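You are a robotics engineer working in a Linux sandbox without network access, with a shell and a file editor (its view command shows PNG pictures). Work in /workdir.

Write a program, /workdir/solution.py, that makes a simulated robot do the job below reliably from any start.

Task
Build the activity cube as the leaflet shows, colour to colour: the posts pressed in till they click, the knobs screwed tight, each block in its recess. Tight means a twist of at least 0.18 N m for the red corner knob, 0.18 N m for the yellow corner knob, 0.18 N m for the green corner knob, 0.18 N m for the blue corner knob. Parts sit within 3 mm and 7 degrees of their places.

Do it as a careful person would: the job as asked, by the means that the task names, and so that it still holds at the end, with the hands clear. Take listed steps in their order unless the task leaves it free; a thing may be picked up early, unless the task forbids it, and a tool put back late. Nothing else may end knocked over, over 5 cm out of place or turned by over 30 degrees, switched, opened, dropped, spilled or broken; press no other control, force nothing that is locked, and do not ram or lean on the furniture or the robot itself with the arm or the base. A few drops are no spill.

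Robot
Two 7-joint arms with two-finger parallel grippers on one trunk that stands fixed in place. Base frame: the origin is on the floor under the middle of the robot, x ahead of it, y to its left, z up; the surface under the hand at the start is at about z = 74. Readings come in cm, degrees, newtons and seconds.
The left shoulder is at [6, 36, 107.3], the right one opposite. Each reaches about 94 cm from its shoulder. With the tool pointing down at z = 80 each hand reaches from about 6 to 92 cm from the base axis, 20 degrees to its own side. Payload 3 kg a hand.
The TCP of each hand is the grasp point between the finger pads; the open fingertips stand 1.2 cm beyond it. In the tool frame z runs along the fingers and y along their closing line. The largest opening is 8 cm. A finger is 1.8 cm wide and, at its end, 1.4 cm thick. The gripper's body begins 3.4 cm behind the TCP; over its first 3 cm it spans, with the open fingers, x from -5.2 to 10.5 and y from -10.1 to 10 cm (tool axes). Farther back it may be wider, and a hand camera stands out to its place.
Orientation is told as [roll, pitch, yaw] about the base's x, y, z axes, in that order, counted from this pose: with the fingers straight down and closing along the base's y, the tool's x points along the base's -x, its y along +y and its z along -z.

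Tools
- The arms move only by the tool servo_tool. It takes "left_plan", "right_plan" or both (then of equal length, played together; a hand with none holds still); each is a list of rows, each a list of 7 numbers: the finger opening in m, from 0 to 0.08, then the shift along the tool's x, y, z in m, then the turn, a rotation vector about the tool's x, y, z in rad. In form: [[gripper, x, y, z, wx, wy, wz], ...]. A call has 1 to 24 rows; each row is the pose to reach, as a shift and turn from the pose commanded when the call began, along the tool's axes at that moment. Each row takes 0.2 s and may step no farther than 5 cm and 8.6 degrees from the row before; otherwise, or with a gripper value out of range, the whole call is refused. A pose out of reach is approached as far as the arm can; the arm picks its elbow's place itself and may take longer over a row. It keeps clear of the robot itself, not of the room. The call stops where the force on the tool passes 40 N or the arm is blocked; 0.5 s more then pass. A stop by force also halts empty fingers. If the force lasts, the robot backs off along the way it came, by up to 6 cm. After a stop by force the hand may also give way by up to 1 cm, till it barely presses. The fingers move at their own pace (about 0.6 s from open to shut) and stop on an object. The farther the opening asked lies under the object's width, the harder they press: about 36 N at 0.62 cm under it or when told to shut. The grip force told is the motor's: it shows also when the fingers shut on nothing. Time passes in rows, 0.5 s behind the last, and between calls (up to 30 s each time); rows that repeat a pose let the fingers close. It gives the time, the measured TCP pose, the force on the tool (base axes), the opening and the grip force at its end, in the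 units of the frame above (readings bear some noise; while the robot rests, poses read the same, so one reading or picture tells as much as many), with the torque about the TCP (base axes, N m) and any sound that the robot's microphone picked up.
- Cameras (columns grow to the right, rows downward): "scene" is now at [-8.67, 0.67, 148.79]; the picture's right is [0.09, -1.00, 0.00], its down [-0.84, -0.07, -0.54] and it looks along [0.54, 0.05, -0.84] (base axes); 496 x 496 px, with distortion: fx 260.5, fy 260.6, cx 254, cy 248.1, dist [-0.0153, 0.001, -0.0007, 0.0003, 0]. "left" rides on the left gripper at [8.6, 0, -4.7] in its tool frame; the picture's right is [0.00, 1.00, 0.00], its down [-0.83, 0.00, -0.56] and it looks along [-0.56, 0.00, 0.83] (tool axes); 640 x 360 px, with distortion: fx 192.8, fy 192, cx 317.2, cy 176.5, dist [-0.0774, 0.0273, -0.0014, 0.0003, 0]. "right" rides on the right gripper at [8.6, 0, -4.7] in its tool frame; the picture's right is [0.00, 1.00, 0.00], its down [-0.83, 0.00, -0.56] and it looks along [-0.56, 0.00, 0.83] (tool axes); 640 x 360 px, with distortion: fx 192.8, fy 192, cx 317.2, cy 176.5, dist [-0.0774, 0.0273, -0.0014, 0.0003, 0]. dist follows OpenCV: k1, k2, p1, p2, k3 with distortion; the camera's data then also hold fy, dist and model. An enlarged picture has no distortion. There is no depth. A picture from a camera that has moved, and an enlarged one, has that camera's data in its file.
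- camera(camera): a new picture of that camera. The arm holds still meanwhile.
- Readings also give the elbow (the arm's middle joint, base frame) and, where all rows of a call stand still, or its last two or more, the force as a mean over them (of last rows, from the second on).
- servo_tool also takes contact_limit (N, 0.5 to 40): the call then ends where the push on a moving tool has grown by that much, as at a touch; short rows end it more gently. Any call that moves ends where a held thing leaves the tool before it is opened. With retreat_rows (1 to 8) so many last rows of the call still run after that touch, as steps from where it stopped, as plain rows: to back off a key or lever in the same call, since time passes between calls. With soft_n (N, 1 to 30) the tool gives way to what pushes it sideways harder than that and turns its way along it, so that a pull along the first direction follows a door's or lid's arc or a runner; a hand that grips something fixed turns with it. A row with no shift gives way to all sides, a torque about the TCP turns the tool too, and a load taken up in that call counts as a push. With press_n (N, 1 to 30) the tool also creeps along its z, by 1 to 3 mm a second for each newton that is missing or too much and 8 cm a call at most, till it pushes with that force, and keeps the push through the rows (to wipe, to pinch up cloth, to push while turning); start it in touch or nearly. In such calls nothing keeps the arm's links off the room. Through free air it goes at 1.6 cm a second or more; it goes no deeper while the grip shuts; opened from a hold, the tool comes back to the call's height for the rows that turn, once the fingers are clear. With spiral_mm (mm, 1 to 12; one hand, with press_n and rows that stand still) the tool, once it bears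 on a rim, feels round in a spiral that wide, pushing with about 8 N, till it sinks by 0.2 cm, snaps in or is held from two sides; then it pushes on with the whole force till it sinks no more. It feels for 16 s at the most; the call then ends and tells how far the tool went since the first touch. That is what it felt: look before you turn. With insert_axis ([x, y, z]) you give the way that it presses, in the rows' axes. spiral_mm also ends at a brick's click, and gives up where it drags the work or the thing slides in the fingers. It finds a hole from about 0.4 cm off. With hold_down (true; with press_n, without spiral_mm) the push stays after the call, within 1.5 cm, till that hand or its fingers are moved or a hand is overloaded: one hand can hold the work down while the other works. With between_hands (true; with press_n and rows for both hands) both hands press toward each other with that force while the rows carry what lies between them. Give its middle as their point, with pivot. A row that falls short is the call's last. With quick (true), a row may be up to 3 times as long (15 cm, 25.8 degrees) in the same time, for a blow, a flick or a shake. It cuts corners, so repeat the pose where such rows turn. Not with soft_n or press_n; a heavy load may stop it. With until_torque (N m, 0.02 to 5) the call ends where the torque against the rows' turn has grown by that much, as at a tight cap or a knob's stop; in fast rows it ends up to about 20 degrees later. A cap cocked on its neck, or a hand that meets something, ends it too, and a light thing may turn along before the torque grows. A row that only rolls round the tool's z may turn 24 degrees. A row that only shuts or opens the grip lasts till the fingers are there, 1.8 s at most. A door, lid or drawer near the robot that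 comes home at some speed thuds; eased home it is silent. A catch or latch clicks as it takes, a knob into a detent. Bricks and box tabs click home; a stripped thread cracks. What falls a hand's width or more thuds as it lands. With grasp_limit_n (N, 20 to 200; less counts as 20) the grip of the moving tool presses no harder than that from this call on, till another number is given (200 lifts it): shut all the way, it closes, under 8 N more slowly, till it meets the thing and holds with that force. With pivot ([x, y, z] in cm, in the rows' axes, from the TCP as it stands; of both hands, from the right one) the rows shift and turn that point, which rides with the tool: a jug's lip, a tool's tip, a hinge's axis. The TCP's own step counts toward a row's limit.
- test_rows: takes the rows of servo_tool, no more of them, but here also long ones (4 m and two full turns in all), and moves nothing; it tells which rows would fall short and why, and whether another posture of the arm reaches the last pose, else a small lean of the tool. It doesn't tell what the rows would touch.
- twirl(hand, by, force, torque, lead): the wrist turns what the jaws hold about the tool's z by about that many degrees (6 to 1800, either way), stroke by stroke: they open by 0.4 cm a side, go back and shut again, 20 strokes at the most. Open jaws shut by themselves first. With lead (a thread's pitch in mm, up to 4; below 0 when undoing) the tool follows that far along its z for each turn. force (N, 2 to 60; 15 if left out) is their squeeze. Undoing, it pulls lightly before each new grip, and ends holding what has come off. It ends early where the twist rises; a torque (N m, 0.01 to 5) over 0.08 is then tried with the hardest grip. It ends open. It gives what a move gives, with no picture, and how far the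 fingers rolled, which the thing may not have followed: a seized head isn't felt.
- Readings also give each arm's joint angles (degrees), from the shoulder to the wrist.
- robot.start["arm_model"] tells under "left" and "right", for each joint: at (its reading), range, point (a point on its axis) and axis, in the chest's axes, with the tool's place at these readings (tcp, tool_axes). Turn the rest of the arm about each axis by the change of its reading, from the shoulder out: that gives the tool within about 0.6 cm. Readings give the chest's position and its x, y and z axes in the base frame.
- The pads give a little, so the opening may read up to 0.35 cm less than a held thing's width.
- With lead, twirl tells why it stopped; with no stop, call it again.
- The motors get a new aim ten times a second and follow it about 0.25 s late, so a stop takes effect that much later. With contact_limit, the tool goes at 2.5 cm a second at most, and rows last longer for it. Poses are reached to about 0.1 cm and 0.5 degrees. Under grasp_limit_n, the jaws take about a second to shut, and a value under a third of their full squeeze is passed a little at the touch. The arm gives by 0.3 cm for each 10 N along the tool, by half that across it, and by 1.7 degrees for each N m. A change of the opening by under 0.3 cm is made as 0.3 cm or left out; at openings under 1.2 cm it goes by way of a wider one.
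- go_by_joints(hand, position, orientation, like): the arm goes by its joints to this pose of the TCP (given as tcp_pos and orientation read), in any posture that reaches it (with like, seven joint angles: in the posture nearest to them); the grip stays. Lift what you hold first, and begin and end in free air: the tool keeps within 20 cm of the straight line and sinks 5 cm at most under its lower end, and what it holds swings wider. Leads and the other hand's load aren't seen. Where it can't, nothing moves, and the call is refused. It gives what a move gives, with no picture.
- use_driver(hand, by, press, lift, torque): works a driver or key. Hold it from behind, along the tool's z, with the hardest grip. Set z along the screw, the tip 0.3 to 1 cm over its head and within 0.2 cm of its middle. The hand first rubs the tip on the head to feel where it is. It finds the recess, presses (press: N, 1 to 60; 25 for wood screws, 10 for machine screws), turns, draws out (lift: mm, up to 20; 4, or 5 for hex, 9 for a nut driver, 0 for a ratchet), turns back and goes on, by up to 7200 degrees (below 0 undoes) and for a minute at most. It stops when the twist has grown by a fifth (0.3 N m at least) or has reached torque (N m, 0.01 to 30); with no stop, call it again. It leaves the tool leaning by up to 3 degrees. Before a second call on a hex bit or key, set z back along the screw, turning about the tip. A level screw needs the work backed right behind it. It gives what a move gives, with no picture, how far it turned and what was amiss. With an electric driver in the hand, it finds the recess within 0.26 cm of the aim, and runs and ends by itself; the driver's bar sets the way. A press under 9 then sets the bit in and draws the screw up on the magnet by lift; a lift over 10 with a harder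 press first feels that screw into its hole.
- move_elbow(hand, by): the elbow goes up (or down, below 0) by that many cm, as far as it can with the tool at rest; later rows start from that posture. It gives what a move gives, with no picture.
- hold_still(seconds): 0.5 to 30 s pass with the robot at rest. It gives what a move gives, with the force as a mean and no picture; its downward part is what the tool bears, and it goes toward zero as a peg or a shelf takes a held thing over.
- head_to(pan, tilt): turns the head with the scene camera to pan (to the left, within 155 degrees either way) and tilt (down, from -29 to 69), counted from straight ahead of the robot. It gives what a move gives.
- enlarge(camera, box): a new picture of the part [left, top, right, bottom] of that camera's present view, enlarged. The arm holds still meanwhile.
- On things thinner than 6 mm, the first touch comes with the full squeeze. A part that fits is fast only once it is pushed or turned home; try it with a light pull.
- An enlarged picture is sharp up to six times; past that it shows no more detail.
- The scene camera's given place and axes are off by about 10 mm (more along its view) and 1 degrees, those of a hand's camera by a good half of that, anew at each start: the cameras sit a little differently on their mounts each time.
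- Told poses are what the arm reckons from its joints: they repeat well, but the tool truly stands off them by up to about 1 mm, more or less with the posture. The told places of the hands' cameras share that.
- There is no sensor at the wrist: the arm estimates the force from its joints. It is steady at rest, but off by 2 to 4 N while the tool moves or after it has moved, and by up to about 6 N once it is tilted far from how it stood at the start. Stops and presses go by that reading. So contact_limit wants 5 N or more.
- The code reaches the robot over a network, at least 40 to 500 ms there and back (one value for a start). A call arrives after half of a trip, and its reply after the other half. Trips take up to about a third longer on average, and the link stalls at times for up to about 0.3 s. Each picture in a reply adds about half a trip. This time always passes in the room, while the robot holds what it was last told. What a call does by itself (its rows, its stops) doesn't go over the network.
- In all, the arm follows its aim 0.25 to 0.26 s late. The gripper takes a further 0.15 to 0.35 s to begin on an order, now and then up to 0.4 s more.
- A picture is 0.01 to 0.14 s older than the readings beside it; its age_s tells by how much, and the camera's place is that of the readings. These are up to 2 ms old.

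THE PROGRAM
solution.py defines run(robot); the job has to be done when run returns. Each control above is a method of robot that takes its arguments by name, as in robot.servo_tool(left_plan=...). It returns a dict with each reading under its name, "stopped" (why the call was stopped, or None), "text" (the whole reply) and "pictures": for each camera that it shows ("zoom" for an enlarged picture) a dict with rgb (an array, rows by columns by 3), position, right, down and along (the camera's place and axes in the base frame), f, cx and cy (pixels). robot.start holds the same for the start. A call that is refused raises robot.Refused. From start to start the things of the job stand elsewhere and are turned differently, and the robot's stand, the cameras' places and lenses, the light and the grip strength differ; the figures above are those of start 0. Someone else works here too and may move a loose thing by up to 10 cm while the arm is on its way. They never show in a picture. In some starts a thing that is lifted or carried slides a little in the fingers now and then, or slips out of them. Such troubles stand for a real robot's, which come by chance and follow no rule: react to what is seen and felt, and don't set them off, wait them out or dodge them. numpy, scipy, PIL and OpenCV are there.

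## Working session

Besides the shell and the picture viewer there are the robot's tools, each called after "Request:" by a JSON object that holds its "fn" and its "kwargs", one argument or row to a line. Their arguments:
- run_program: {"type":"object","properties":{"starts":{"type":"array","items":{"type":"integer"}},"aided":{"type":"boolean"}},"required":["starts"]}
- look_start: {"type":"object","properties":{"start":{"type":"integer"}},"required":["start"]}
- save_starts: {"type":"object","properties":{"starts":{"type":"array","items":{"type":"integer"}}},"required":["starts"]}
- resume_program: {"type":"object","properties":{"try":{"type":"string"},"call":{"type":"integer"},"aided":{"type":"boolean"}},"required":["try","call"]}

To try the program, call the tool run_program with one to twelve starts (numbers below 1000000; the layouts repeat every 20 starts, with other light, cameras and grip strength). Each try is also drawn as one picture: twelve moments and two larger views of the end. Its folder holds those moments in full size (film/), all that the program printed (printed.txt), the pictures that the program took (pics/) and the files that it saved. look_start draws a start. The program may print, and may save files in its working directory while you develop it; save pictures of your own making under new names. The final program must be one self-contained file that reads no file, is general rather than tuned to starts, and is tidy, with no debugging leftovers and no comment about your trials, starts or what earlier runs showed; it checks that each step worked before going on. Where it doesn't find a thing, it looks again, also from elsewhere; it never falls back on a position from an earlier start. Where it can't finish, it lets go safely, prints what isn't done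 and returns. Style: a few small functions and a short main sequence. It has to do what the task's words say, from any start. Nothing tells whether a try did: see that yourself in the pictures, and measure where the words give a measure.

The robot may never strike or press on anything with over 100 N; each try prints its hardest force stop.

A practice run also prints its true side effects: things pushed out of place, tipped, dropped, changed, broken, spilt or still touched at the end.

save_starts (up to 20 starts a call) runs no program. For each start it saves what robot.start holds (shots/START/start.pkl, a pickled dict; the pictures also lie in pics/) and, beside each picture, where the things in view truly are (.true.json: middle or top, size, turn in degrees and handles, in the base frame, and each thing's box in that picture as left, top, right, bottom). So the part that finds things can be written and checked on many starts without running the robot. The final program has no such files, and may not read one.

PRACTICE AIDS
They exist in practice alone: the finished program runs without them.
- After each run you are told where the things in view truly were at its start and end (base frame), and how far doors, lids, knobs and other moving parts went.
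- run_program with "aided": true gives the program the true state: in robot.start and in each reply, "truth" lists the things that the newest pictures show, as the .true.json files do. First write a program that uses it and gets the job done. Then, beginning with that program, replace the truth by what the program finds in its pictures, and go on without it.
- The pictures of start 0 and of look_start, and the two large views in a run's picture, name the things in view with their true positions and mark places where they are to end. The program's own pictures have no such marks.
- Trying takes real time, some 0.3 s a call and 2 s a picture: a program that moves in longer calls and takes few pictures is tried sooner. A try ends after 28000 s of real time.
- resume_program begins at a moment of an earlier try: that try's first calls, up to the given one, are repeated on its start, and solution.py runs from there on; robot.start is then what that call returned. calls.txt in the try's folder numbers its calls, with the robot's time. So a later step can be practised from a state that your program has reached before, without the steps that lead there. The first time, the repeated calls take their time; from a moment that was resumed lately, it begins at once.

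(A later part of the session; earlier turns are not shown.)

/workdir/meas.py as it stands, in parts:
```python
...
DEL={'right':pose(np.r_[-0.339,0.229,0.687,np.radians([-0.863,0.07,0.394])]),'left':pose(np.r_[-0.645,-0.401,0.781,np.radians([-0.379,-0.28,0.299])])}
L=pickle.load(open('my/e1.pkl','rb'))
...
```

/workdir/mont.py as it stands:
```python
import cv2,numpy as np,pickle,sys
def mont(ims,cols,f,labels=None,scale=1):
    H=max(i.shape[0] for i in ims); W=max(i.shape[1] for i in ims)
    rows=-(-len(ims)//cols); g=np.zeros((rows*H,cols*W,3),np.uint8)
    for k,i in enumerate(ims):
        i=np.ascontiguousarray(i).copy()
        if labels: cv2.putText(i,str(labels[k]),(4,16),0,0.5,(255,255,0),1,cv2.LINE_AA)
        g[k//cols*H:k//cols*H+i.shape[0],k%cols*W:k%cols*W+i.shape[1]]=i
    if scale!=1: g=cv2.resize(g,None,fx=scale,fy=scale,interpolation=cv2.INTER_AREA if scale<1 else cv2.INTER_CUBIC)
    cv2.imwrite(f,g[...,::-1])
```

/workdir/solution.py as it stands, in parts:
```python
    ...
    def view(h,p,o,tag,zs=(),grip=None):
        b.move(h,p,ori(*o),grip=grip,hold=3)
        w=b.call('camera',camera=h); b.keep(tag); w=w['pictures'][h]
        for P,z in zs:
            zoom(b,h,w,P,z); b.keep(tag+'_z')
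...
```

View /workdir/my/a.png

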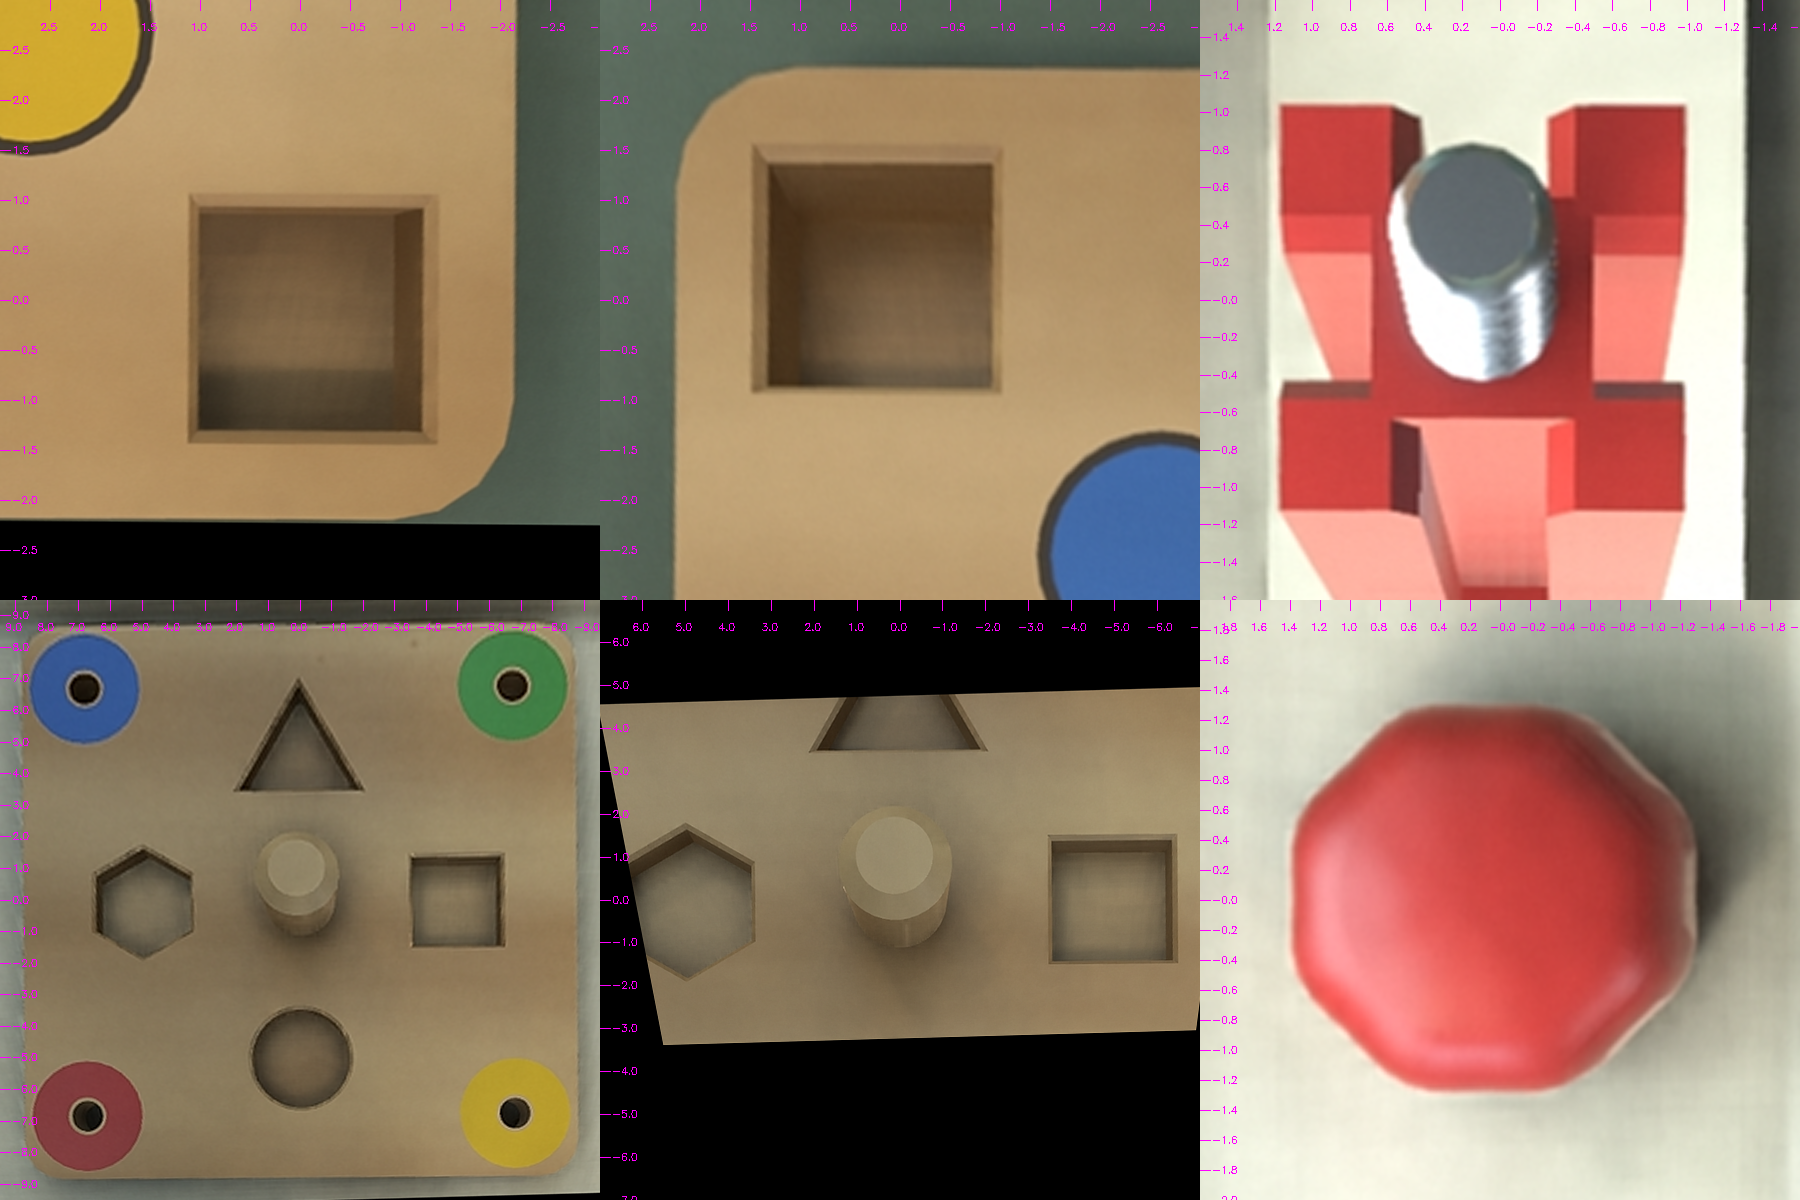

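```bash
cd /workdir
cat > vis.py <<'E'
import cv2
import numpy as np
from scipy.ndimage import gaussian_filter1d
from scipy.optimize import least_squares
from scipy.spatial.transform import Rotation

# ---------------------------------------------------------------- poses (4 x 4, cm and degrees)

def frame(x=0.0, y=0.0, z=0.0, yaw=0.0, pitch=0.0, roll=0.0):
    pose = np.eye(4)
    pose[:3, :3] = Rotation.from_euler("xyz", [roll, pitch, yaw], degrees=True).as_matrix()
    pose[:3, 3] = x, y, z
    return pose


def nudge(step):
    """The pose of a shift and a rotation vector."""
    pose = frame(*step[:3])
    pose[:3, :3] = Rotation.from_rotvec(step[3:6], degrees=True).as_matrix()
    return pose


def step_of(pose):
    return np.r_[pose[:3, 3], Rotation.from_matrix(pose[:3, :3]).as_rotvec(degrees=True)]


def carry(pose, points):
    return np.asarray(points, float) @ pose[:3, :3].T + pose[:3, 3]


def yaw_of(pose):
    return np.degrees(np.arctan2(-pose[0, 1], pose[1, 1]))


def wrap(angle, period=360.0):
    return (angle + period / 2) % period - period / 2


inv = np.linalg.inv

# ---------------------------------------------------------------- the kit

TABLE, TRAY = 74.0, 74.4
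CORNERS = {"blue": (1, 1), "green": (1, -1), "yellow": (-1, -1), "red": (-1, 1)}
HUES = {"red": (357, 16), "orange": (24, 11), "wood": (36, 12), "yellow": (51, 10), "green": (124, 22),
        "teal": (180, 15), "blue": (217, 15), "purple": (260, 17), "pink": (322, 17)}


def ring(sides, radius, z, turn=0.0, at=(0.0, 0.0)):
    angle = np.radians(turn + np.arange(sides) * 360 / sides)
    return np.c_[at[0] + radius * np.cos(angle), at[1] + radius * np.sin(angle), np.full(sides, z)]


def prism(sides, levels, turn=0.0):
    return np.vstack([ring(sides, radius, z, turn) for z, radius in levels])


def box(xs, ys, zs):
    return np.array([[x, y, z] for x in xs for y in ys for z in zs], float)


def discs(spacing, radius, z):
    return [(c, ring(32, radius, z, at=spacing * np.array(s))) for c, s in CORNERS.items()]


def post_shape(colour, low=0.0):
    ribs = [box((.5 * i, 1.1 * i), (.5 * j, 1.1 * j), (low, 9.7)) for i, j in CORNERS.values()]
    return [(colour, body) for body in ribs + [box((-.6, .6), (-.6, .6), (low, 9.7))]]


BASE = discs(3.95, 1.1, 2.0)
LID = discs(6.8, 1.7, 1.6)
KNOB = prism(8, [(0, 1.41), (1.3, 1.41), (1.7, 1.2), (2.0, 0.7)], 22.5)
BLOCKS = {"yellow": prism(6, [(0, 1.66), (2.95, 1.66)]), "green": prism(3, [(0, 2.08), (2.95, 2.08)]),
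          "blue": prism(4, [(0, 1.91), (2.95, 1.91)], 45), "red": prism(32, [(0, 1.45), (2.95, 1.45)])}

# ---------------------------------------------------------------- seeing

def camera_pose(picture):
    pose = frame(*picture["position"])
    axes = np.array([picture["right"], picture["down"], picture["along"]]).T
    pose[:3, :3] = Rotation.from_matrix(axes).as_matrix()
    return pose


class View:
    """An enlarged picture, with its camera's pose corrected by `fix`."""

    def __init__(self, picture, fix):
        self.rgb = picture["rgb"].astype(np.float32)
        self.told = camera_pose(picture)
        self.pose = self.told @ fix
        self.f, self.centre = picture["f"], np.array([picture["cx"], picture["cy"]]) - 0.5
        self.hsv = cv2.cvtColor(cv2.GaussianBlur(self.rgb, (0, 0), 0.8) / 255, cv2.COLOR_RGB2HSV)
        self.tints = {}

    def project(self, points, pose=None):
        local = carry(inv(self.pose if pose is None else pose), points)
        depth = np.maximum(local[..., 2], 0.5)
        return self.centre + self.f * local[..., :2] / depth[..., None], depth

    def ground(self, pixels, z):
        rays = np.c_[(pixels - self.centre) / self.f, np.ones(len(pixels))] @ self.pose[:3, :3].T
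        return self.pose[:3, 3] + rays * ((z - self.pose[2, 3]) / np.minimum(rays[:, 2:], -1e-3))

    def tint(self, colour):
        """How much each pixel is of this colour, 0 to 1."""
        if colour not in self.tints:
            hue, spread = HUES[colour]
            near = np.exp(-0.5 * (wrap(self.hsv[..., 0] - hue) / spread) ** 4)
            self.tints[colour] = (near * self.hsv[..., 1] * np.clip(self.hsv[..., 2] * 8, 0, 1)).astype(np.float32)
        return self.tints[colour]

    def shows(self, pixels, margin=2):
        return np.all((pixels > margin) & (pixels < np.array(self.rgb.shape[1::-1]) - 1 - margin), axis=-1)


def sample(image, pixels):
    pixels = pixels.astype(np.float32)
    return cv2.remap(image, pixels[..., 0], pixels[..., 1], cv2.INTER_LINEAR, borderMode=cv2.BORDER_REPLICATE)


def hull_of(view, points):
    pixels = view.project(points)[0]
    return pixels, cv2.convexHull(pixels.astype(np.float32), returnPoints=False)[:, 0]


def covered(outline, pixels):
    edges = np.roll(outline, -1, 0) - outline
    to = pixels[:, None] - outline
    return np.all(edges[:, 0] * to[..., 1] - edges[:, 1] * to[..., 0] > 0, axis=1)


def outline(view, shape, pose, hidden=()):
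    """Points on the visible outline of each body: colour, place on the model, outward direction in the picture."""
    hulls = [hull_of(view, carry(pose, body)) for _, body in shape] + [hull_of(view, body) for body in hidden]
    for k, (colour, body) in enumerate(shape):
        pixels, order = hulls[k]
        points, normals = [], []
        for a, b in zip(order, np.roll(order, -1)):
            edge = pixels[b] - pixels[a]
            length = np.hypot(*edge) + 1e-9
            count = int(np.clip(length / 4, 1, 60))
            share = (np.arange(count)[:, None] + 0.5) / count
            points.append(body[a] + share * (body[b] - body[a]))
            normals.append(np.tile([edge[1] / length, -edge[0] / length], (count, 1)))
        points, normals = np.vstack(points), np.vstack(normals)
        at = view.project(carry(pose, points))[0]
        keep = view.shows(at, 5)
        for other, (corners, around) in enumerate(hulls):
            if other != k:
                keep &= ~covered(corners[around], at + 3 * normals)
        if keep.any():
            yield colour, points[keep], normals[keep], at[keep]


def trace(view, shape, pose, reach, hidden=()):
    """Where the picture shows the outline, within `reach` cm: rows of model point, normal, pixel, found."""
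    marks = [np.zeros((0, 8))]
    for colour, points, normals, at in outline(view, shape, pose, hidden):
        span = int(np.clip(reach * view.f / view.project(carry(pose, points))[1].mean(), 3, 80))
        steps = np.arange(-span - 4, span + 5)
        tint = sample(view.tint(colour), at[:, None] + steps[:, None] * normals[:, None])
        drop = -gaussian_filter1d(tint, 1.0, axis=1, order=1)[:, 4:-4]
        best = (drop * np.exp(-0.5 * (steps[4:-4] / span) ** 2)).argmax(1)
        rows = np.arange(len(best))
        inner, outer = tint[rows, best + 1], tint[rows, best + 7]
        found = (inner - outer > 0.12) & (outer < 0.65 * inner)
        at = at + (best - span)[:, None] * normals
        for _ in range(2):
            strip = sample(view.rgb, at[:, None] + np.linspace(-2.5, 2.5, 11)[:, None] * normals[:, None])
            change = strip[:, -1] - strip[:, 0]
            passed = np.einsum("nkc,nc->nk", strip - strip[:, :1], change) / ((change ** 2).sum(1)[:, None] + 1)
            at = at + (2.75 - 0.5 * np.clip(passed, 0, 1).sum(1))[:, None] * normals
        marks.append(np.c_[points, normals, at, found])
    return np.vstack(marks)


def misfit(view, marks, pose, camera=None):
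    """How far each mark lies off the model's outline, in cm."""
    pixels, depth = view.project(carry(pose, marks[:, :3]), camera)
    return ((pixels - marks[:, 5:7]) * marks[:, 3:5]).sum(1) * depth / view.f


def adjust(errors, slack, scale):
    """Robust least squares; `slack` is how far each unknown may be expected to go, 0 for not at all."""
    slack = np.asarray(slack, float)
    free = slack > 0

    def spread(x):
        full = np.zeros(len(slack))
        full[free] = x * slack[free]
        return full

    def cost(x):
        e = errors(spread(x)) / scale
        return np.r_[np.sign(e) * np.sqrt(np.log1p(e * e)), x]

    return spread(least_squares(cost, np.zeros(free.sum()), max_nfev=30).x)


ON_TABLE = (1, 1, 0, 0, 0, 20)


def fit(view, shape, pose, slack=ON_TABLE, reach=0.6, hidden=()):
    """The pose that lays the shape's outline on the picture, and the share of the outline that agrees."""
    guess, step = pose, np.zeros(6)
    for span in (reach, reach / 2, 0.15, 0.1):
        marks = trace(view, shape, pose, span, hidden)
        good = marks[marks[:, 7] > 0]
        if len(good) < 12:
            return guess, 0.0
        step = adjust(lambda s: misfit(view, good, guess @ nudge(s)), slack, span / 4)
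        pose = guess @ nudge(step)
    close = 0.03 + view.project(pose[:3, 3])[1] / view.f
    return pose, float((np.abs(misfit(view, good, pose)) < close).sum() / len(marks))


def search(view, shape, pose, radius, yaws, cell=0.2):
    """Rough places for the shape within `radius` of `pose`, best first, by correlation in a top view."""
    z = carry(pose, np.vstack([body for _, body in shape]))[:, 2].mean()
    turned = [pose @ frame(yaw=yaw) for yaw in yaws]
    shadows = [[view.ground(view.project(carry(p, body))[0], z)[:, :2] - pose[:2, 3] for _, body in shape] for p in turned]
    half = int(max(np.abs(s).max() for shadow in shadows for s in shadow).clip(0, 25) / cell) + 6
    size = half + int(radius / cell)
    line = np.arange(-size, size + 1) * cell
    grid = np.stack([*np.meshgrid(line + pose[0, 3], line + pose[1, 3]), np.full((len(line),) * 2, z)], -1)
    pixels = view.project(grid)[0]
    tops = {c: np.minimum(sample(view.tint(c), pixels), 0.6) * view.shows(pixels) for c in dict(shape)}
    scores = np.zeros((len(yaws),) + (2 * (size - half) + 1,) * 2, np.float32)
    for score, shadow in zip(scores, shadows):
        for colour, top in tops.items():
            mask = np.zeros((2 * half + 1,) * 2, np.uint8)
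            for (tone, _), corners in zip(shape, shadow):
                if tone == colour:
                    cv2.fillConvexPoly(mask, cv2.convexHull(np.int32((corners / cell + half) * 8)), 1, shift=3)
            rim = cv2.dilate(mask, np.ones((3, 3)), iterations=4) - mask
            score += cv2.matchTemplate(top.astype(np.float32), np.float32(mask / mask.sum() - rim / rim.sum()), cv2.TM_CCORR)
    best = scores.max(0)
    for _ in range(3):
        row, column = np.unravel_index(best.argmax(), best.shape)
        shift = (np.array([column, row]) - (size - half)) * cell
        yield frame(*shift) @ turned[scores[:, row, column].argmax()], best[row, column] / len(tops)
        cv2.circle(best, (int(column), int(row)), int(2 / cell), -1.0, -1)
E
cat > dbg.py <<'E'
import cv2,numpy as np,pickle
from mont import mont
def draw(V,view,shape,pose,hidden=(),im=None,reach=0.15):
    im=view.rgb.astype(np.uint8).copy() if im is None else im
    m=V.trace(view,shape,pose,reach,hidden)
    if len(m)==0: return im
    at=view.project(V.carry(pose,m[:,:3]))[0]; e=np.abs(V.misfit(view,m,pose))
    for a,k,x in zip(at,m,e):
        cv2.circle(im,tuple(np.int32(a*8)),8,(255,255,255) if k[7] and x<.03 else ((0,255,255) if k[7] else (0,0,0)),-1,cv2.LINE_AA,3)
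    return im
E
cat > t1.py <<'E'
import vis as V, time
from vis import *
from dbg import *
from meas import L,DEL
np.set_printoptions(precision=3,suppress=True)
def vw(k,h): return View(L[k][1]['pictures']['zoom'],DEL[h])
ims=[]
def go(k,h,shape,p,yaws=(0,),slack=ON_TABLE,rad=6):
    v=vw(k,h); t=time.time()
    c=list(search(v,shape,frame(*p),rad,yaws)); t1=time.time()-t
    P,q=fit(v,shape,c[0][0],slack)
    print(k,[round(float(s),2) for _,s in c],step_of(P),round(q,2),'t',round(t1,2),round(time.time()-t,2)); ims.append(draw(V,v,shape,P))
go(13,'right',BASE,[46,5,74],range(-180,180,6))
go(18,'left',LID,[46,35,74.4],range(-180,180,4))
go(18,'left',LID,[46,35,74.4],range(-180,180,4),(1,1,1,3,3,20))
go(5,'right',post_shape('green',2.1),[35,-28,74.4],range(-45,45,15))
go(9,'right',post_shape('blue',2.1),[46,-28,74.4],range(-45,45,15))
go(3,'right',post_shape('red',2.1),[41,-28,74.4],range(-45,45,15))
go(2,'right',[('red',KNOB)],[46,-34,74.4],range(0,45,15))
go(11,'right',[('red',KNOB)],[46,-34,74.4],range(0,45,15))
go(21,'left',[('green',BLOCKS['green'])],[33,37,74.4],range(-60,60,10))
go(22,'left',[('yellow',BLOCKS['yellow'])],[33,25,74.4],range(-30,30,10))
go(23,'left',[('blue',BLOCKS['blue'])],[33,42,74.4],range(-45,45,10))
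go(10,'right',[('purple',box((.3,),(-6.1,6.1),(0,8.4)))],[34.5,-17.8,74.4],range(-10,11,5))
mont(ims,3,'my/a.png')
E
python3 t1.py
```

```text
13 [0.49, 0.14, 0.14] [44.628  7.076 74.     0.     0.    -0.253] 0.48 t 0.27 0.33
18 [0.36, 0.12, 0.12] [47.078 33.13  74.4    0.     0.    -1.561] 0.9 t 0.47 0.52
18 [0.36, 0.12, 0.12] [47.096 33.128 74.328  0.014  0.022 -1.579] 1.0 t 0.48 0.54
5 [0.34, 0.23, 0.18] [ 34.412 -28.205  74.4     0.      0.      0.056] 0.87 t 0.03 0.06
9 [0.38, 0.2, 0.17] [ 46.815 -28.203  74.4     0.      0.      0.004] 0.82 t 0.02 0.05
3 [0.35, 0.09, 0.07] [ 40.621 -28.193  74.4     0.      0.      0.008] 0.68 t 0.01 0.03
2 [0.48, 0.09, 0.05] [ 46.921 -34.048  74.4     0.      0.     36.199] 0.54 t 0.01 0.05
11 [0.46, 0.0, 0.0] [ 46.791 -33.948  74.4     0.      0.      8.592] 0.53 t 0.01 0.04
21 [0.35, 0.09, 0.07] [33.29  36.443 74.4    0.     0.    -1.447] 0.95 t 0.02 0.04
22 [0.39, 0.16, 0.15] [32.964 24.857 74.4    0.     0.    -1.865] 0.98 t 0.02 0.03
23 [0.5, 0.17, 0.17] [33.443 42.229 74.4    0.     0.    -1.698] 0.81 t 0.03 0.06
10 [0.26, 0.21, 0.16] [ 34.403 -17.633  74.4     0.      0.      0.181] 0.78 t 0.03 0.04
```

View /workdir/my/a.png

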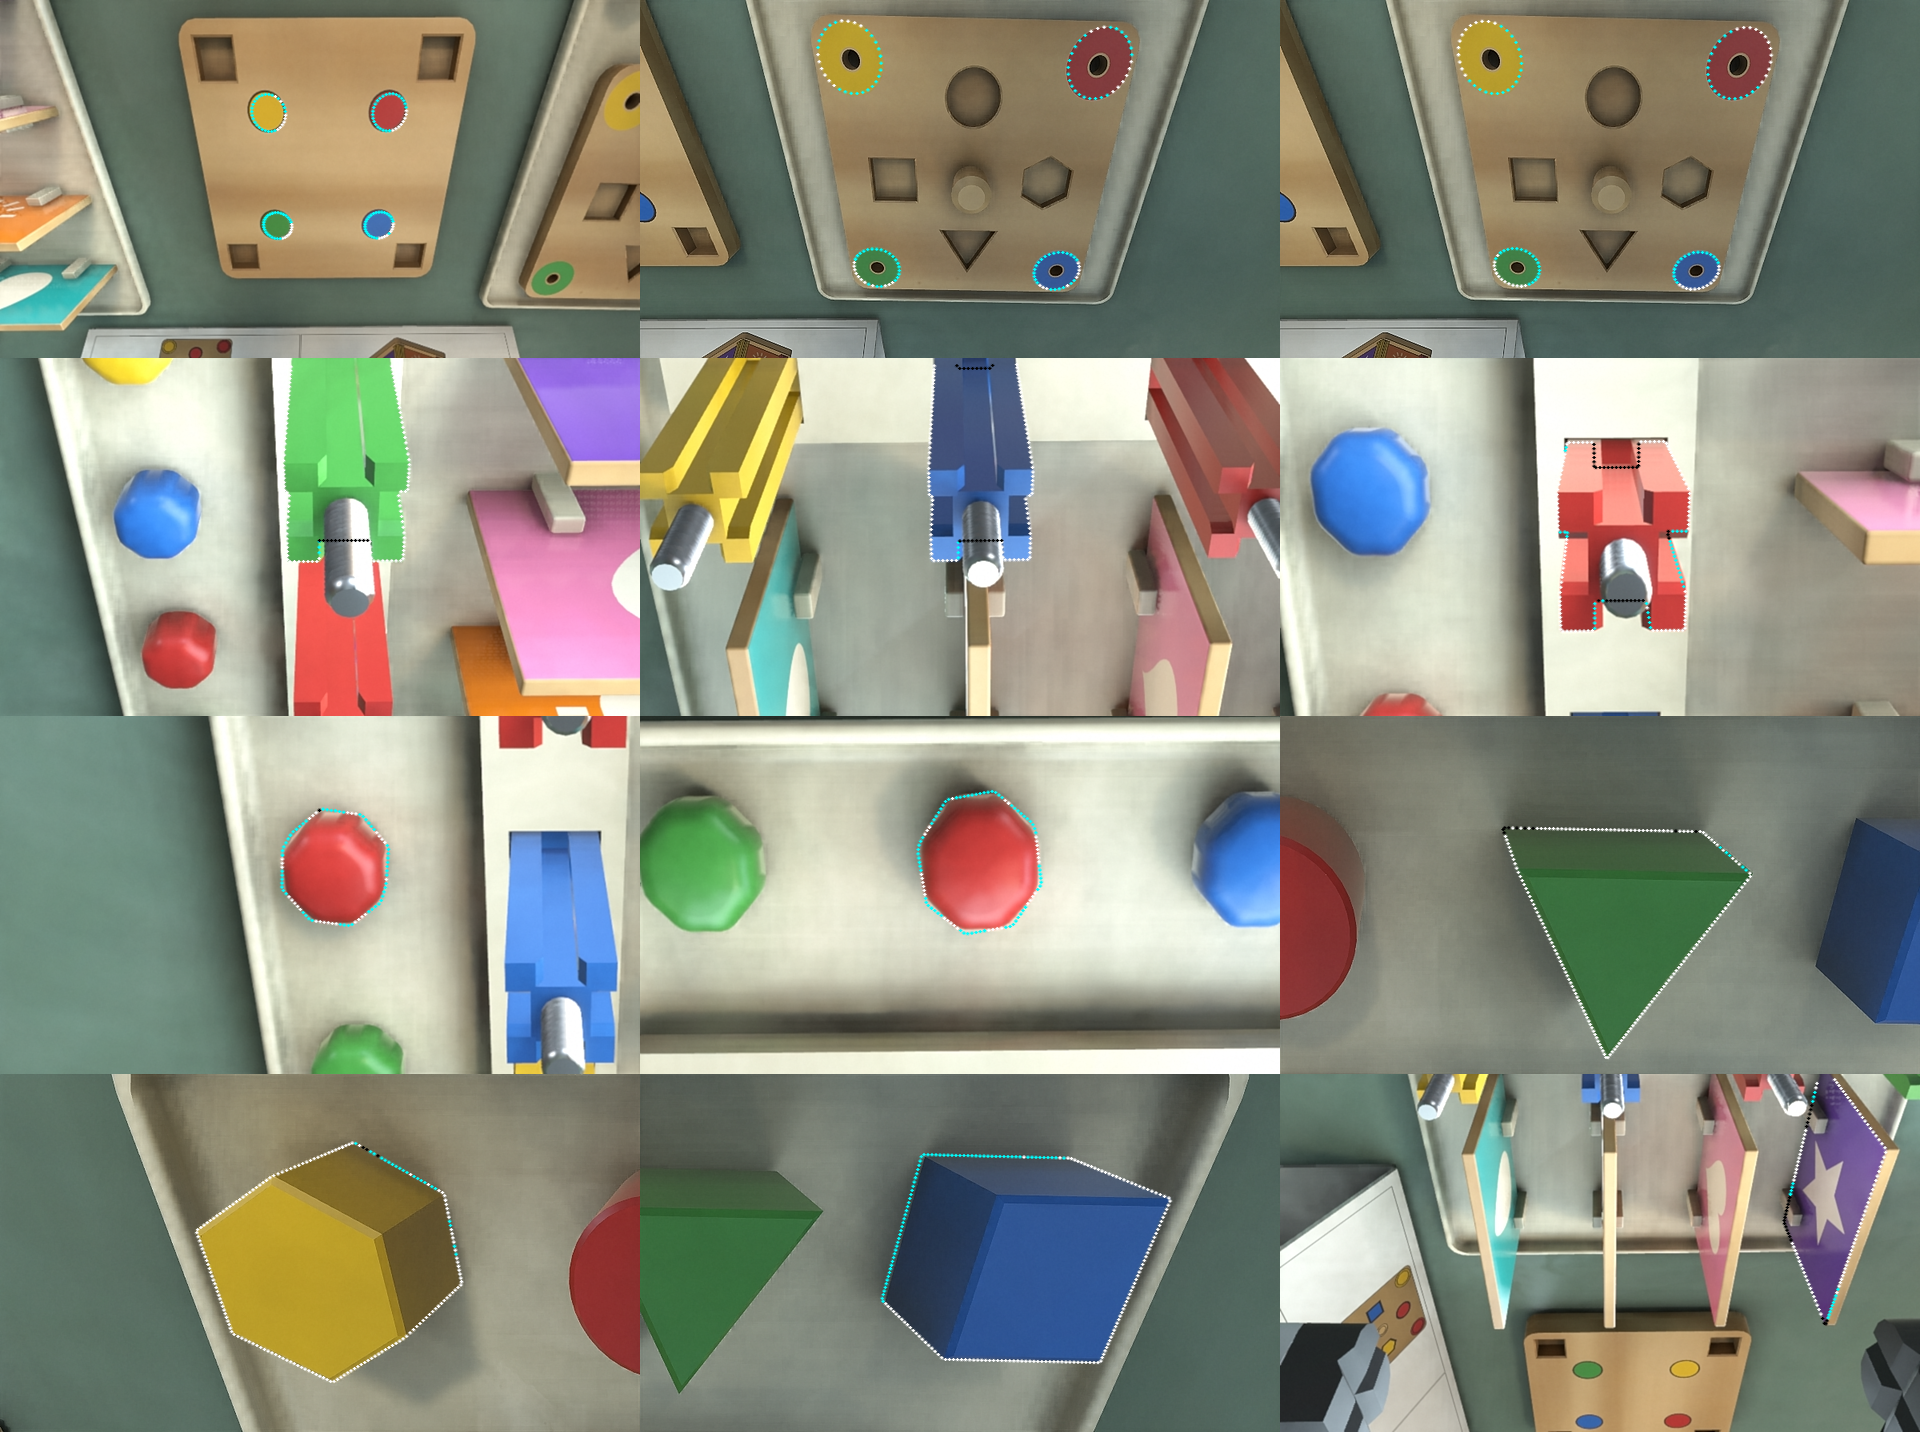

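```bash
cd /workdir; python3 - <<'E'
s=open('vis.py').read()
old=s[s.index("        for _ in range(2):\n            strip"):s.index("        marks.append(np.c_[points, normals, at, found])")]
new='''        for _ in range(3):
            strip = sample(view.rgb, at[:, None] + np.arange(-3, 4.1, 0.5)[:, None] * normals[:, None])
            inside, outside = strip[:, :2].mean(1), strip[:, -3:].mean(1) + 1
            own = inside - outside * ((inside * outside).sum(1) / (outside ** 2).sum(1))[:, None]
            share = np.einsum("nkc,nc->nk", strip[:, 1:12], own) / ((own ** 2).sum(1)[:, None] + 1)
            at = at + (0.5 * np.clip(share, 0, 1).sum(1) - 2.75)[:, None] * normals
'''
s=s.replace(old,new)
open('vis.py','w').write(s)
E
cat > t2.py <<'E'
import vis as V, time, glob
from vis import *
from dbg import *
np.set_printoptions(precision=3,suppress=True,linewidth=170)
def slab(r,z0,z1,h=8.8):
    a=np.radians(np.linspace(0,90,5)); 
    return np.vstack([np.c_[i*(h-r+r*np.cos(a)),j*(h-r+r*np.sin(a)),np.full(5,z)] for i,j in CORNERS.values() for z in (z0,z1)])
ims=[]
for f in sorted(glob.glob('my/cal_*.pkl')):
    L=pickle.load(open(f,'rb'))
    c=[t for t in L[0][1]['truth'] if t['name']=='cube base'][0]['centre']
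    for h in ('right','left'):
        obs=[];obs2=[]
        for t,r in L:
            if t.startswith(h+'_base') and t.endswith('_z'):
                v=View(r['pictures']['zoom'],np.eye(4))
                P=next(search(v,BASE,frame(c[0],c[1],74),4,range(-6,7,3)))[0]
                P,q=fit(v,BASE,P,(1,1,1,2,2,5))
                m=trace(v,BASE,P,.12); obs.append((v,m[m[:,7]>0]))
                S=[('wood',slab(1.4,0,2))]
                m=trace(v,S,P,.25); obs2.append((v,m[m[:,7]>0]))
                if len(ims)<6 and len(obs)%6==1: ims.append(draw(V,v,S,P,im=draw(V,v,BASE,P)))
        def err(x,per=False,O=obs):
            out=[]
            for v,m in O:
                m=m.copy(); m[:,:2]+=np.sign(m[:,:2])*x[12]*(O is obs)
                out.append(misfit(v,m,frame(c[0],c[1],74)@nudge(x[6:12]),v.told@nudge(x[:6]))+x[13]*(O is obs))
            return out if per else np.concatenate(out)
        x=adjust(err,(1,1,1,2,2,2,1,1,1,0,0,5,.1,.1),.05)
        print(f,h,x,np.std(err(x)).round(4), 'outline', [np.round(np.median(e),3) for e in err(x,True,obs2)][:8])
        x=adjust(err,(1,1,1,2,2,2,1,1,0,0,0,5,0,.1),.05)
        print(f,h,x,np.std(err(x)).round(4))
mont(ims,3,'my/a.png')
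E
python3 t2.py
```

```text
my/cal_45_68.pkl right [-0.357  0.214  0.699 -0.812  0.01   0.412 -0.11   0.077 -0.035  0.     0.    -0.29   0.     0.022] 0.0148 outline [np.float64(-0.037), np.float64(-0.037), np.float64(-0.036), np.float64(-0.044), np.float64(-0.047), np.float64(-0.042), np.float64(-0.046), np.float64(-0.043)]
my/cal_45_68.pkl right [-0.357  0.234  0.681 -0.804  0.012  0.41  -0.11   0.077  0.     0.     0.    -0.287  0.     0.022] 0.0152
my/cal_45_68.pkl left [-0.658 -0.408  0.794 -0.301 -0.345  0.307 -0.102 -0.218 -0.011  0.     0.    -0.099 -0.003  0.007] 0.0165 outline [np.float64(-0.017), np.float64(-0.009), np.float64(-0.026), np.float64(-0.009), np.float64(-0.016), np.float64(-0.036), np.float64(-0.014), np.float64(-0.005)]
my/cal_45_68.pkl left [-0.658 -0.401  0.776 -0.304 -0.345  0.308 -0.102 -0.218  0.     0.     0.    -0.1    0.     0.008] 0.0167
my/cal_66_54.pkl right [-0.41  -0.784  1.273 -0.048  0.175  0.147 -0.139 -0.003 -0.029  0.     0.    -0.322 -0.016  0.019] 0.011 outline [np.float64(-0.009), np.float64(-0.02), np.float64(0.0), np.float64(-0.006), np.float64(-0.005), np.float64(0.002), np.float64(0.003), np.float64(0.006)]
my/cal_66_54.pkl right [-0.412 -0.772  1.191 -0.081  0.177  0.147 -0.137 -0.003  0.     0.     0.    -0.321  0.     0.022] 0.0157
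my/cal_66_54.pkl left [-0.132  0.057  0.629  0.445 -0.483  0.322 -0.037 -0.06   0.132  0.     0.    -0.63  -0.012  0.008] 0.0287 outline [np.float64(0.007), np.float64(0.005), np.float64(-0.003), np.float64(-0.002), np.float64(0.007), np.float64(0.014), np.float64(0.022), np.float64(0.001)]
my/cal_66_54.pkl left [-0.128 -0.027  0.659  0.387 -0.494  0.323 -0.034 -0.057  0.     0.     0.    -0.635  0.     0.012] 0.0313
```

View /workdir/my/a.png

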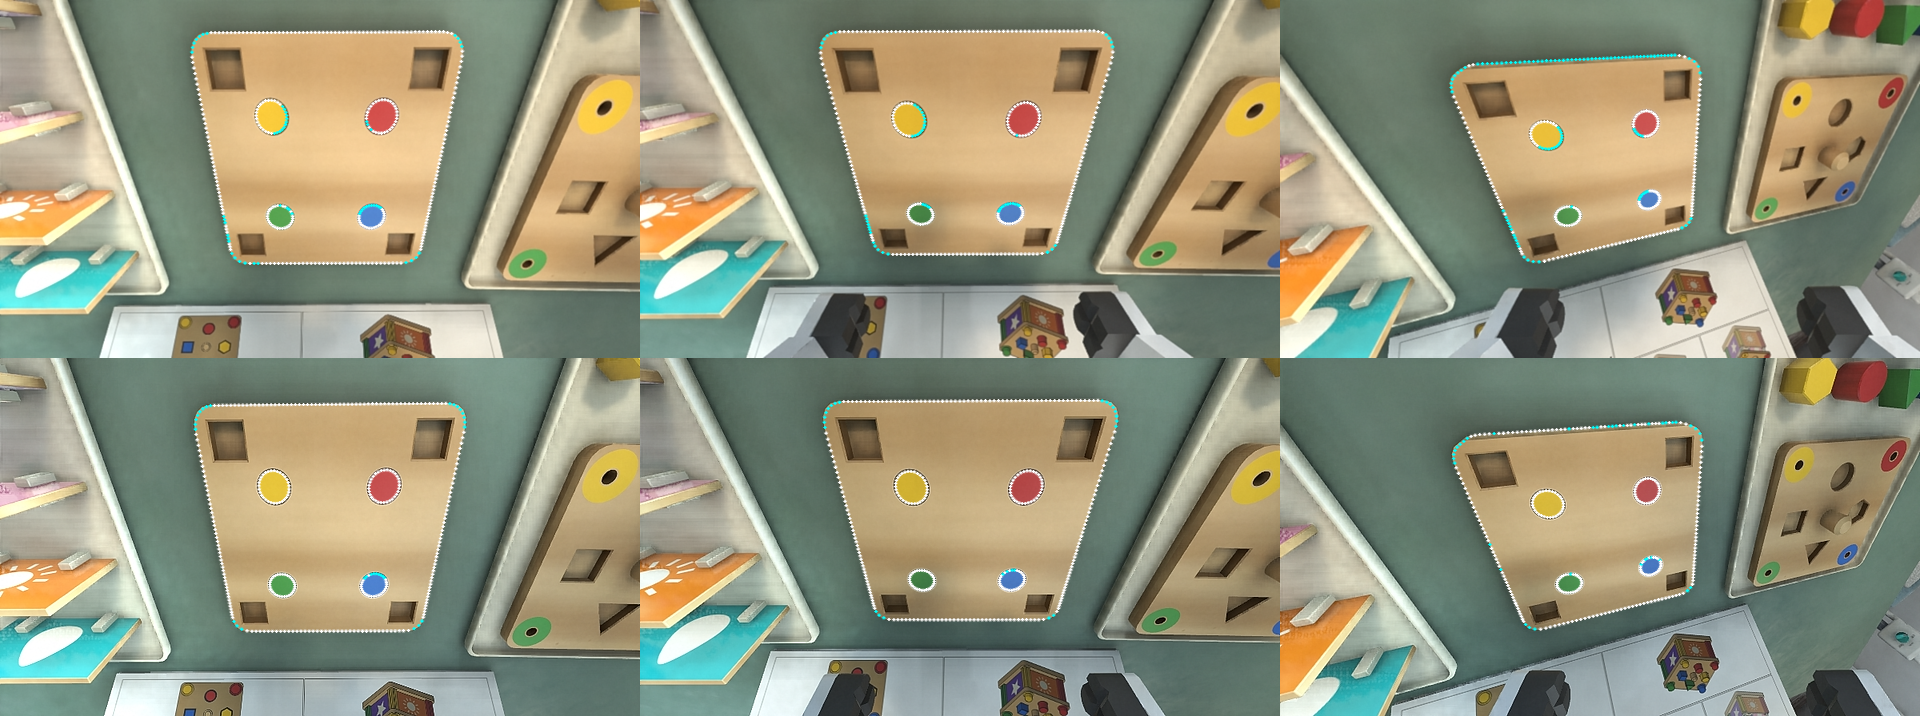

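```bash
cd /workdir; python3 - <<'E'
s=open('vis.py').read()
s=s.replace('''BASE = discs(3.95, 1.1, 2.0)
LID = discs(6.8, 1.7, 1.6)
''','''def slab(height):
    return np.vstack([ring(16, 1.2, z, at=7.6 * np.array(s)) for s in CORNERS.values() for z in (0, height)])


BASE = discs(3.94, 1.11, 2.0) + [("wood", slab(2.0))]
LID = discs(6.8, 1.7, 1.6)
''')
s=s.replace('''            if other != k:
''','''            if other >= len(shape) or (other != k and shape[other][0] == colour):
''')
s=s.replace("KNOB = prism(8, [(0, 1.41), (1.3, 1.41), (1.7, 1.2), (2.0, 0.7)], 22.5)","KNOB = prism(8, [(0, 1.36), (1.3, 1.36), (1.7, 1.15), (2.0, 0.6)], 22.5)")
open('vis.py','w').write(s)
E
cat > arm.py <<'E'
from vis import *
DOWN = np.diag([-1.0, 1.0, -1.0, 1.0])
def tool(x, y, z, yaw=0.0, pitch=0.0, roll=0.0):
    return frame(x, y, z, yaw, pitch, roll) @ DOWN

class Arm:
    def __init__(self, robot, side):
        self.robot, self.side = robot, side
        self.reply = robot.start
        self.opening = self.read("width")
        self.fix = np.eye(4)
        if side in robot.start['pictures']:
            self.lens = robot.start["pictures"][side]
            self.mount = inv(self.pose) @ camera_pose(self.lens)

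    def read(self, name):
        return self.reply[f"{self.side}_{name}"]

    @property
    def pose(self):
        return tool(*self.read("tcp_pos"), *self.read("orientation")[::-1])

    def call(self, name, **arguments):
        self.reply = getattr(self.robot, name)(**arguments)
        self.show(name)
        return self.reply["stopped"]

    def show(self, tag=''):
        r=self.reply
        extra=[l for l in r['text'].split('\n') if not l.startswith(('time_s','left','right','chest','head'))]
        if VERBOSE[0]: print(tag,r['time_s'],self.read('tcp_pos'),self.read('orientation'),'F',self.read('contact_force'),'T',self.read('torque'),'w',self.read('width'),self.read('gripper_force'),r['stopped'] or '',extra or '')

    def play(self, steps, **options):
        rows = [[self.opening / 100, *(s[:3] / 100), *np.radians(s[3:])] for s in steps]
        return self.call("servo_tool", **{self.side + "_plan": np.array(rows).tolist()}, **options)

    def shift(self, step, stride=4.0, rest=2, **options):
        step = np.asarray(step, float)
        count = int(max(1, np.ceil(np.linalg.norm(step[:3]) / stride), np.ceil(np.linalg.norm(step[3:]) / 8)))
        return self.play([step * min(1, (k + 1) / count) for k in range(count + rest)][:24], **options), count > 22

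    def go(self, target, opening=None, **options):
        self.opening = self.opening if opening is None else opening
        for _ in range(4):
            stopped, more = self.shift(step_of(inv(self.pose) @ target), **options)
            if stopped or not more:
                return stopped

    def settle(self, target, **options):
        stopped = self.go(target, **options)
        for _ in range(2):
            off = np.abs(step_of(inv(self.pose) @ target))
            if stopped or (off[:3].max() < 0.025 and off[3:].max() < 0.15):
                break
            stopped = self.go(target)
        return stopped

    def grip(self, opening, **options):
        self.opening = opening
        return self.play([np.zeros(6)] * 4, **options)

    def look(self, points, margin=1.0):
        lens = self.lens
        local = carry(inv(self.pose @ self.mount @ self.fix), points)
        local[:, 2] = np.maximum(local[:, 2], 2)
        flat = np.vstack([(local[:, :2] + d) / local[:, 2:] for d in (-margin, margin)]).clip(-1.8, 1.8)
        square = (flat ** 2).sum(1, keepdims=True).clip(0, 2)
        pixels = flat * (1 + lens["dist"][0] * square + lens["dist"][1] * square ** 2) * lens["f"] + [lens["cx"], lens["cy"]]
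        picture = enlarge(self.robot, self.side, pixels, np.array(lens["rgb"].shape[1::-1]))
        view = View(picture, self.fix)
        view.tool = view.told @ inv(self.mount)
        return view

VERBOSE=[True]
def enlarge(robot, camera, pixels, size):
    low, high = pixels.min(0).clip(0, size), pixels.max(0).clip(0, size)
    half = size * np.clip(((high - low) / size).max(), 1 / 6, 0.9) / 2
    middle = np.clip((low + high) / 2, half, size - half)
    return robot.enlarge(camera=camera, box=[int(v) for v in np.r_[middle - half, middle + half].round()])["pictures"]["zoom"]

def corners_of(shape, pose):
    return carry(pose, np.vstack([body for _, body in shape]))

def calibrate(arm, base):
    turn = 1 if arm.side == "right" else -1
    seen = []
    for back, height, yaw in ((3, 24, 0), (3, 13, 0), (0, 13, 90), (0, 22, 90), (0, 20, 170), (0, 20, 0), (0, 20, -60)):
        arm.go(tool(base[0, 3] - back, base[1, 3], TABLE + 2 + height, yaw * turn), rest=3)
        view = arm.look(corners_of(BASE, base), 1.5 if seen else 4)
        guess = next(search(view, BASE, base, 5, range(-9, 10, 3)))[0]
        pose, share = fit(view, BASE, guess, (1, 1, 1, 2, 2, 5))
        marks = trace(view, BASE, pose, 0.12)
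        if not seen: base = guess
        seen.append((view, marks[marks[:, 7] > 0][::2]))
        print('cal',share)
    errors = lambda s: np.concatenate([misfit(v, m, base @ nudge(s[6:]), v.told @ nudge(s[:6])) for v, m in seen])
    step = adjust(errors, (1, 1, 1, 2, 2, 2, 1, 1, 0, 0, 0, 5), 0.05)
    arm.fix = nudge(step[:6])
    print('fix', step.round(3), np.std(errors(step)).round(4), np.median(np.abs(errors(step))).round(4))
    return base @ nudge(step[6:])

def find(arm, shape, guess, yaws=(0,), radius=2.0, slack=ON_TABLE):
    view = arm.look(corners_of(shape, guess), radius)
    rough = next(search(view, shape, guess, radius, yaws))[0]
    pose, share = fit(view, shape, rough, slack)
    SEEN.append((view, shape, pose)); print('find', step_of(pose).round(3), round(share, 2))
    return pose
SEEN=[]
def in_hand(arm, shape, guess, slack=(.5,.05,.5,.3,5,.3), margin=1.0, reach=0.5):
    view = arm.look(corners_of(shape, arm.pose @ guess), margin)
    pose, share = fit(view, shape, view.tool @ guess, slack, reach)
    SEEN.append((view, shape, pose)); held = inv(view.tool) @ pose
    print('held', step_of(inv(guess) @ held).round(3), round(share, 2))
    return held
def dump(f='/workdir/my/a.png'):
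    import dbg, vis, pickle
    from mont import mont
    if SEEN: mont([dbg.draw(vis, v, s, p) for v, s, p in SEEN][-12:], 3, f)
    pickle.dump(SEEN, open('/workdir/my/seen.pkl','wb'))
E
cat > solution.py <<'E'
import sys; sys.path.insert(0,'/workdir')
from arm import *
import pickle
np.set_printoptions(suppress=True,linewidth=200)
def run(robot):
    T={t['name']:t for t in robot.start['truth']}
    L,R=Arm(robot,'left'),Arm(robot,'right')
    VERBOSE[0]=False
    L.go(tool(42,45,105))
    c=T['cube base']; base=frame(*c['centre'][:2],74,c['yaw']+90)
    base=calibrate(R,base)
    VERBOSE[0]=True
    x,y=base[:2,3]
    R.go(tool(x,y,78.2))
    R.shift([0,0,2,0,0,0],stride=.25,contact_limit=5)
    R.shift([6,-3,0,0,0,0],stride=.6,press_n=8)
    R.shift([0,0,-3,0,0,0])
    R.go(tool(x-6,y-3,92))
    base=find(R,BASE,frame(-6,-3)@base,range(-9,10,3),7)
    g=T['red corner post']['centre']; p=frame(g[0]+6.2,g[1],74.4)
    R.go(tool(x-6,y-3,99)); R.go(tool(p[0,3],p[1,3],99),4.0); R.go(tool(p[0,3],p[1,3],89))
    p=find(R,post_shape('blue',2.1),p,range(-10,11,5))
    G=frame(z=9.1)@DOWN
    R.settle(p@frame(z=5)@G); R.settle(p@G,contact_limit=10)
    R.grip(0)
    R.shift([0,0,-3,0,0,0],stride=.5)
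    R.shift([0,0,-12,0,0,0])
    shape=post_shape('blue'); held=in_hand(R,shape,inv(G))
    seat=base@frame(6.8,6.8,0.6)
    R.go(seat@frame(z=15)@G)
    base=find(R,BASE,base); seat=base@frame(6.8,6.8,0.6)
    R.settle(seat@frame(z=2.2)@inv(held))
    base=find(R,BASE,base); seat=base@frame(6.8,6.8,0.6)
    held=in_hand(R,shape,held)
    R.settle(seat@frame(z=1.8)@inv(held))
    in_hand(R,shape,held)
    R.shift([0,0,2.2,0,0,0],stride=.15,contact_limit=8)
    in_hand(R,shape,held)
    for n in (10,20,30):
        R.play([np.zeros(6)]*6,press_n=n)
    in_hand(R,shape,held)
    R.grip(4.0)
    R.shift([0,0,-6,0,0,0])
    find(R,post_shape('blue',1.4),seat,slack=(1,1,1,3,3,5))
    find(R,BASE,base)
    pickle.dump((R.fix,R.mount,R.lens,base),open('/workdir/my/state.pkl','wb'))
    dump()
E
```

```text
(no output)
```

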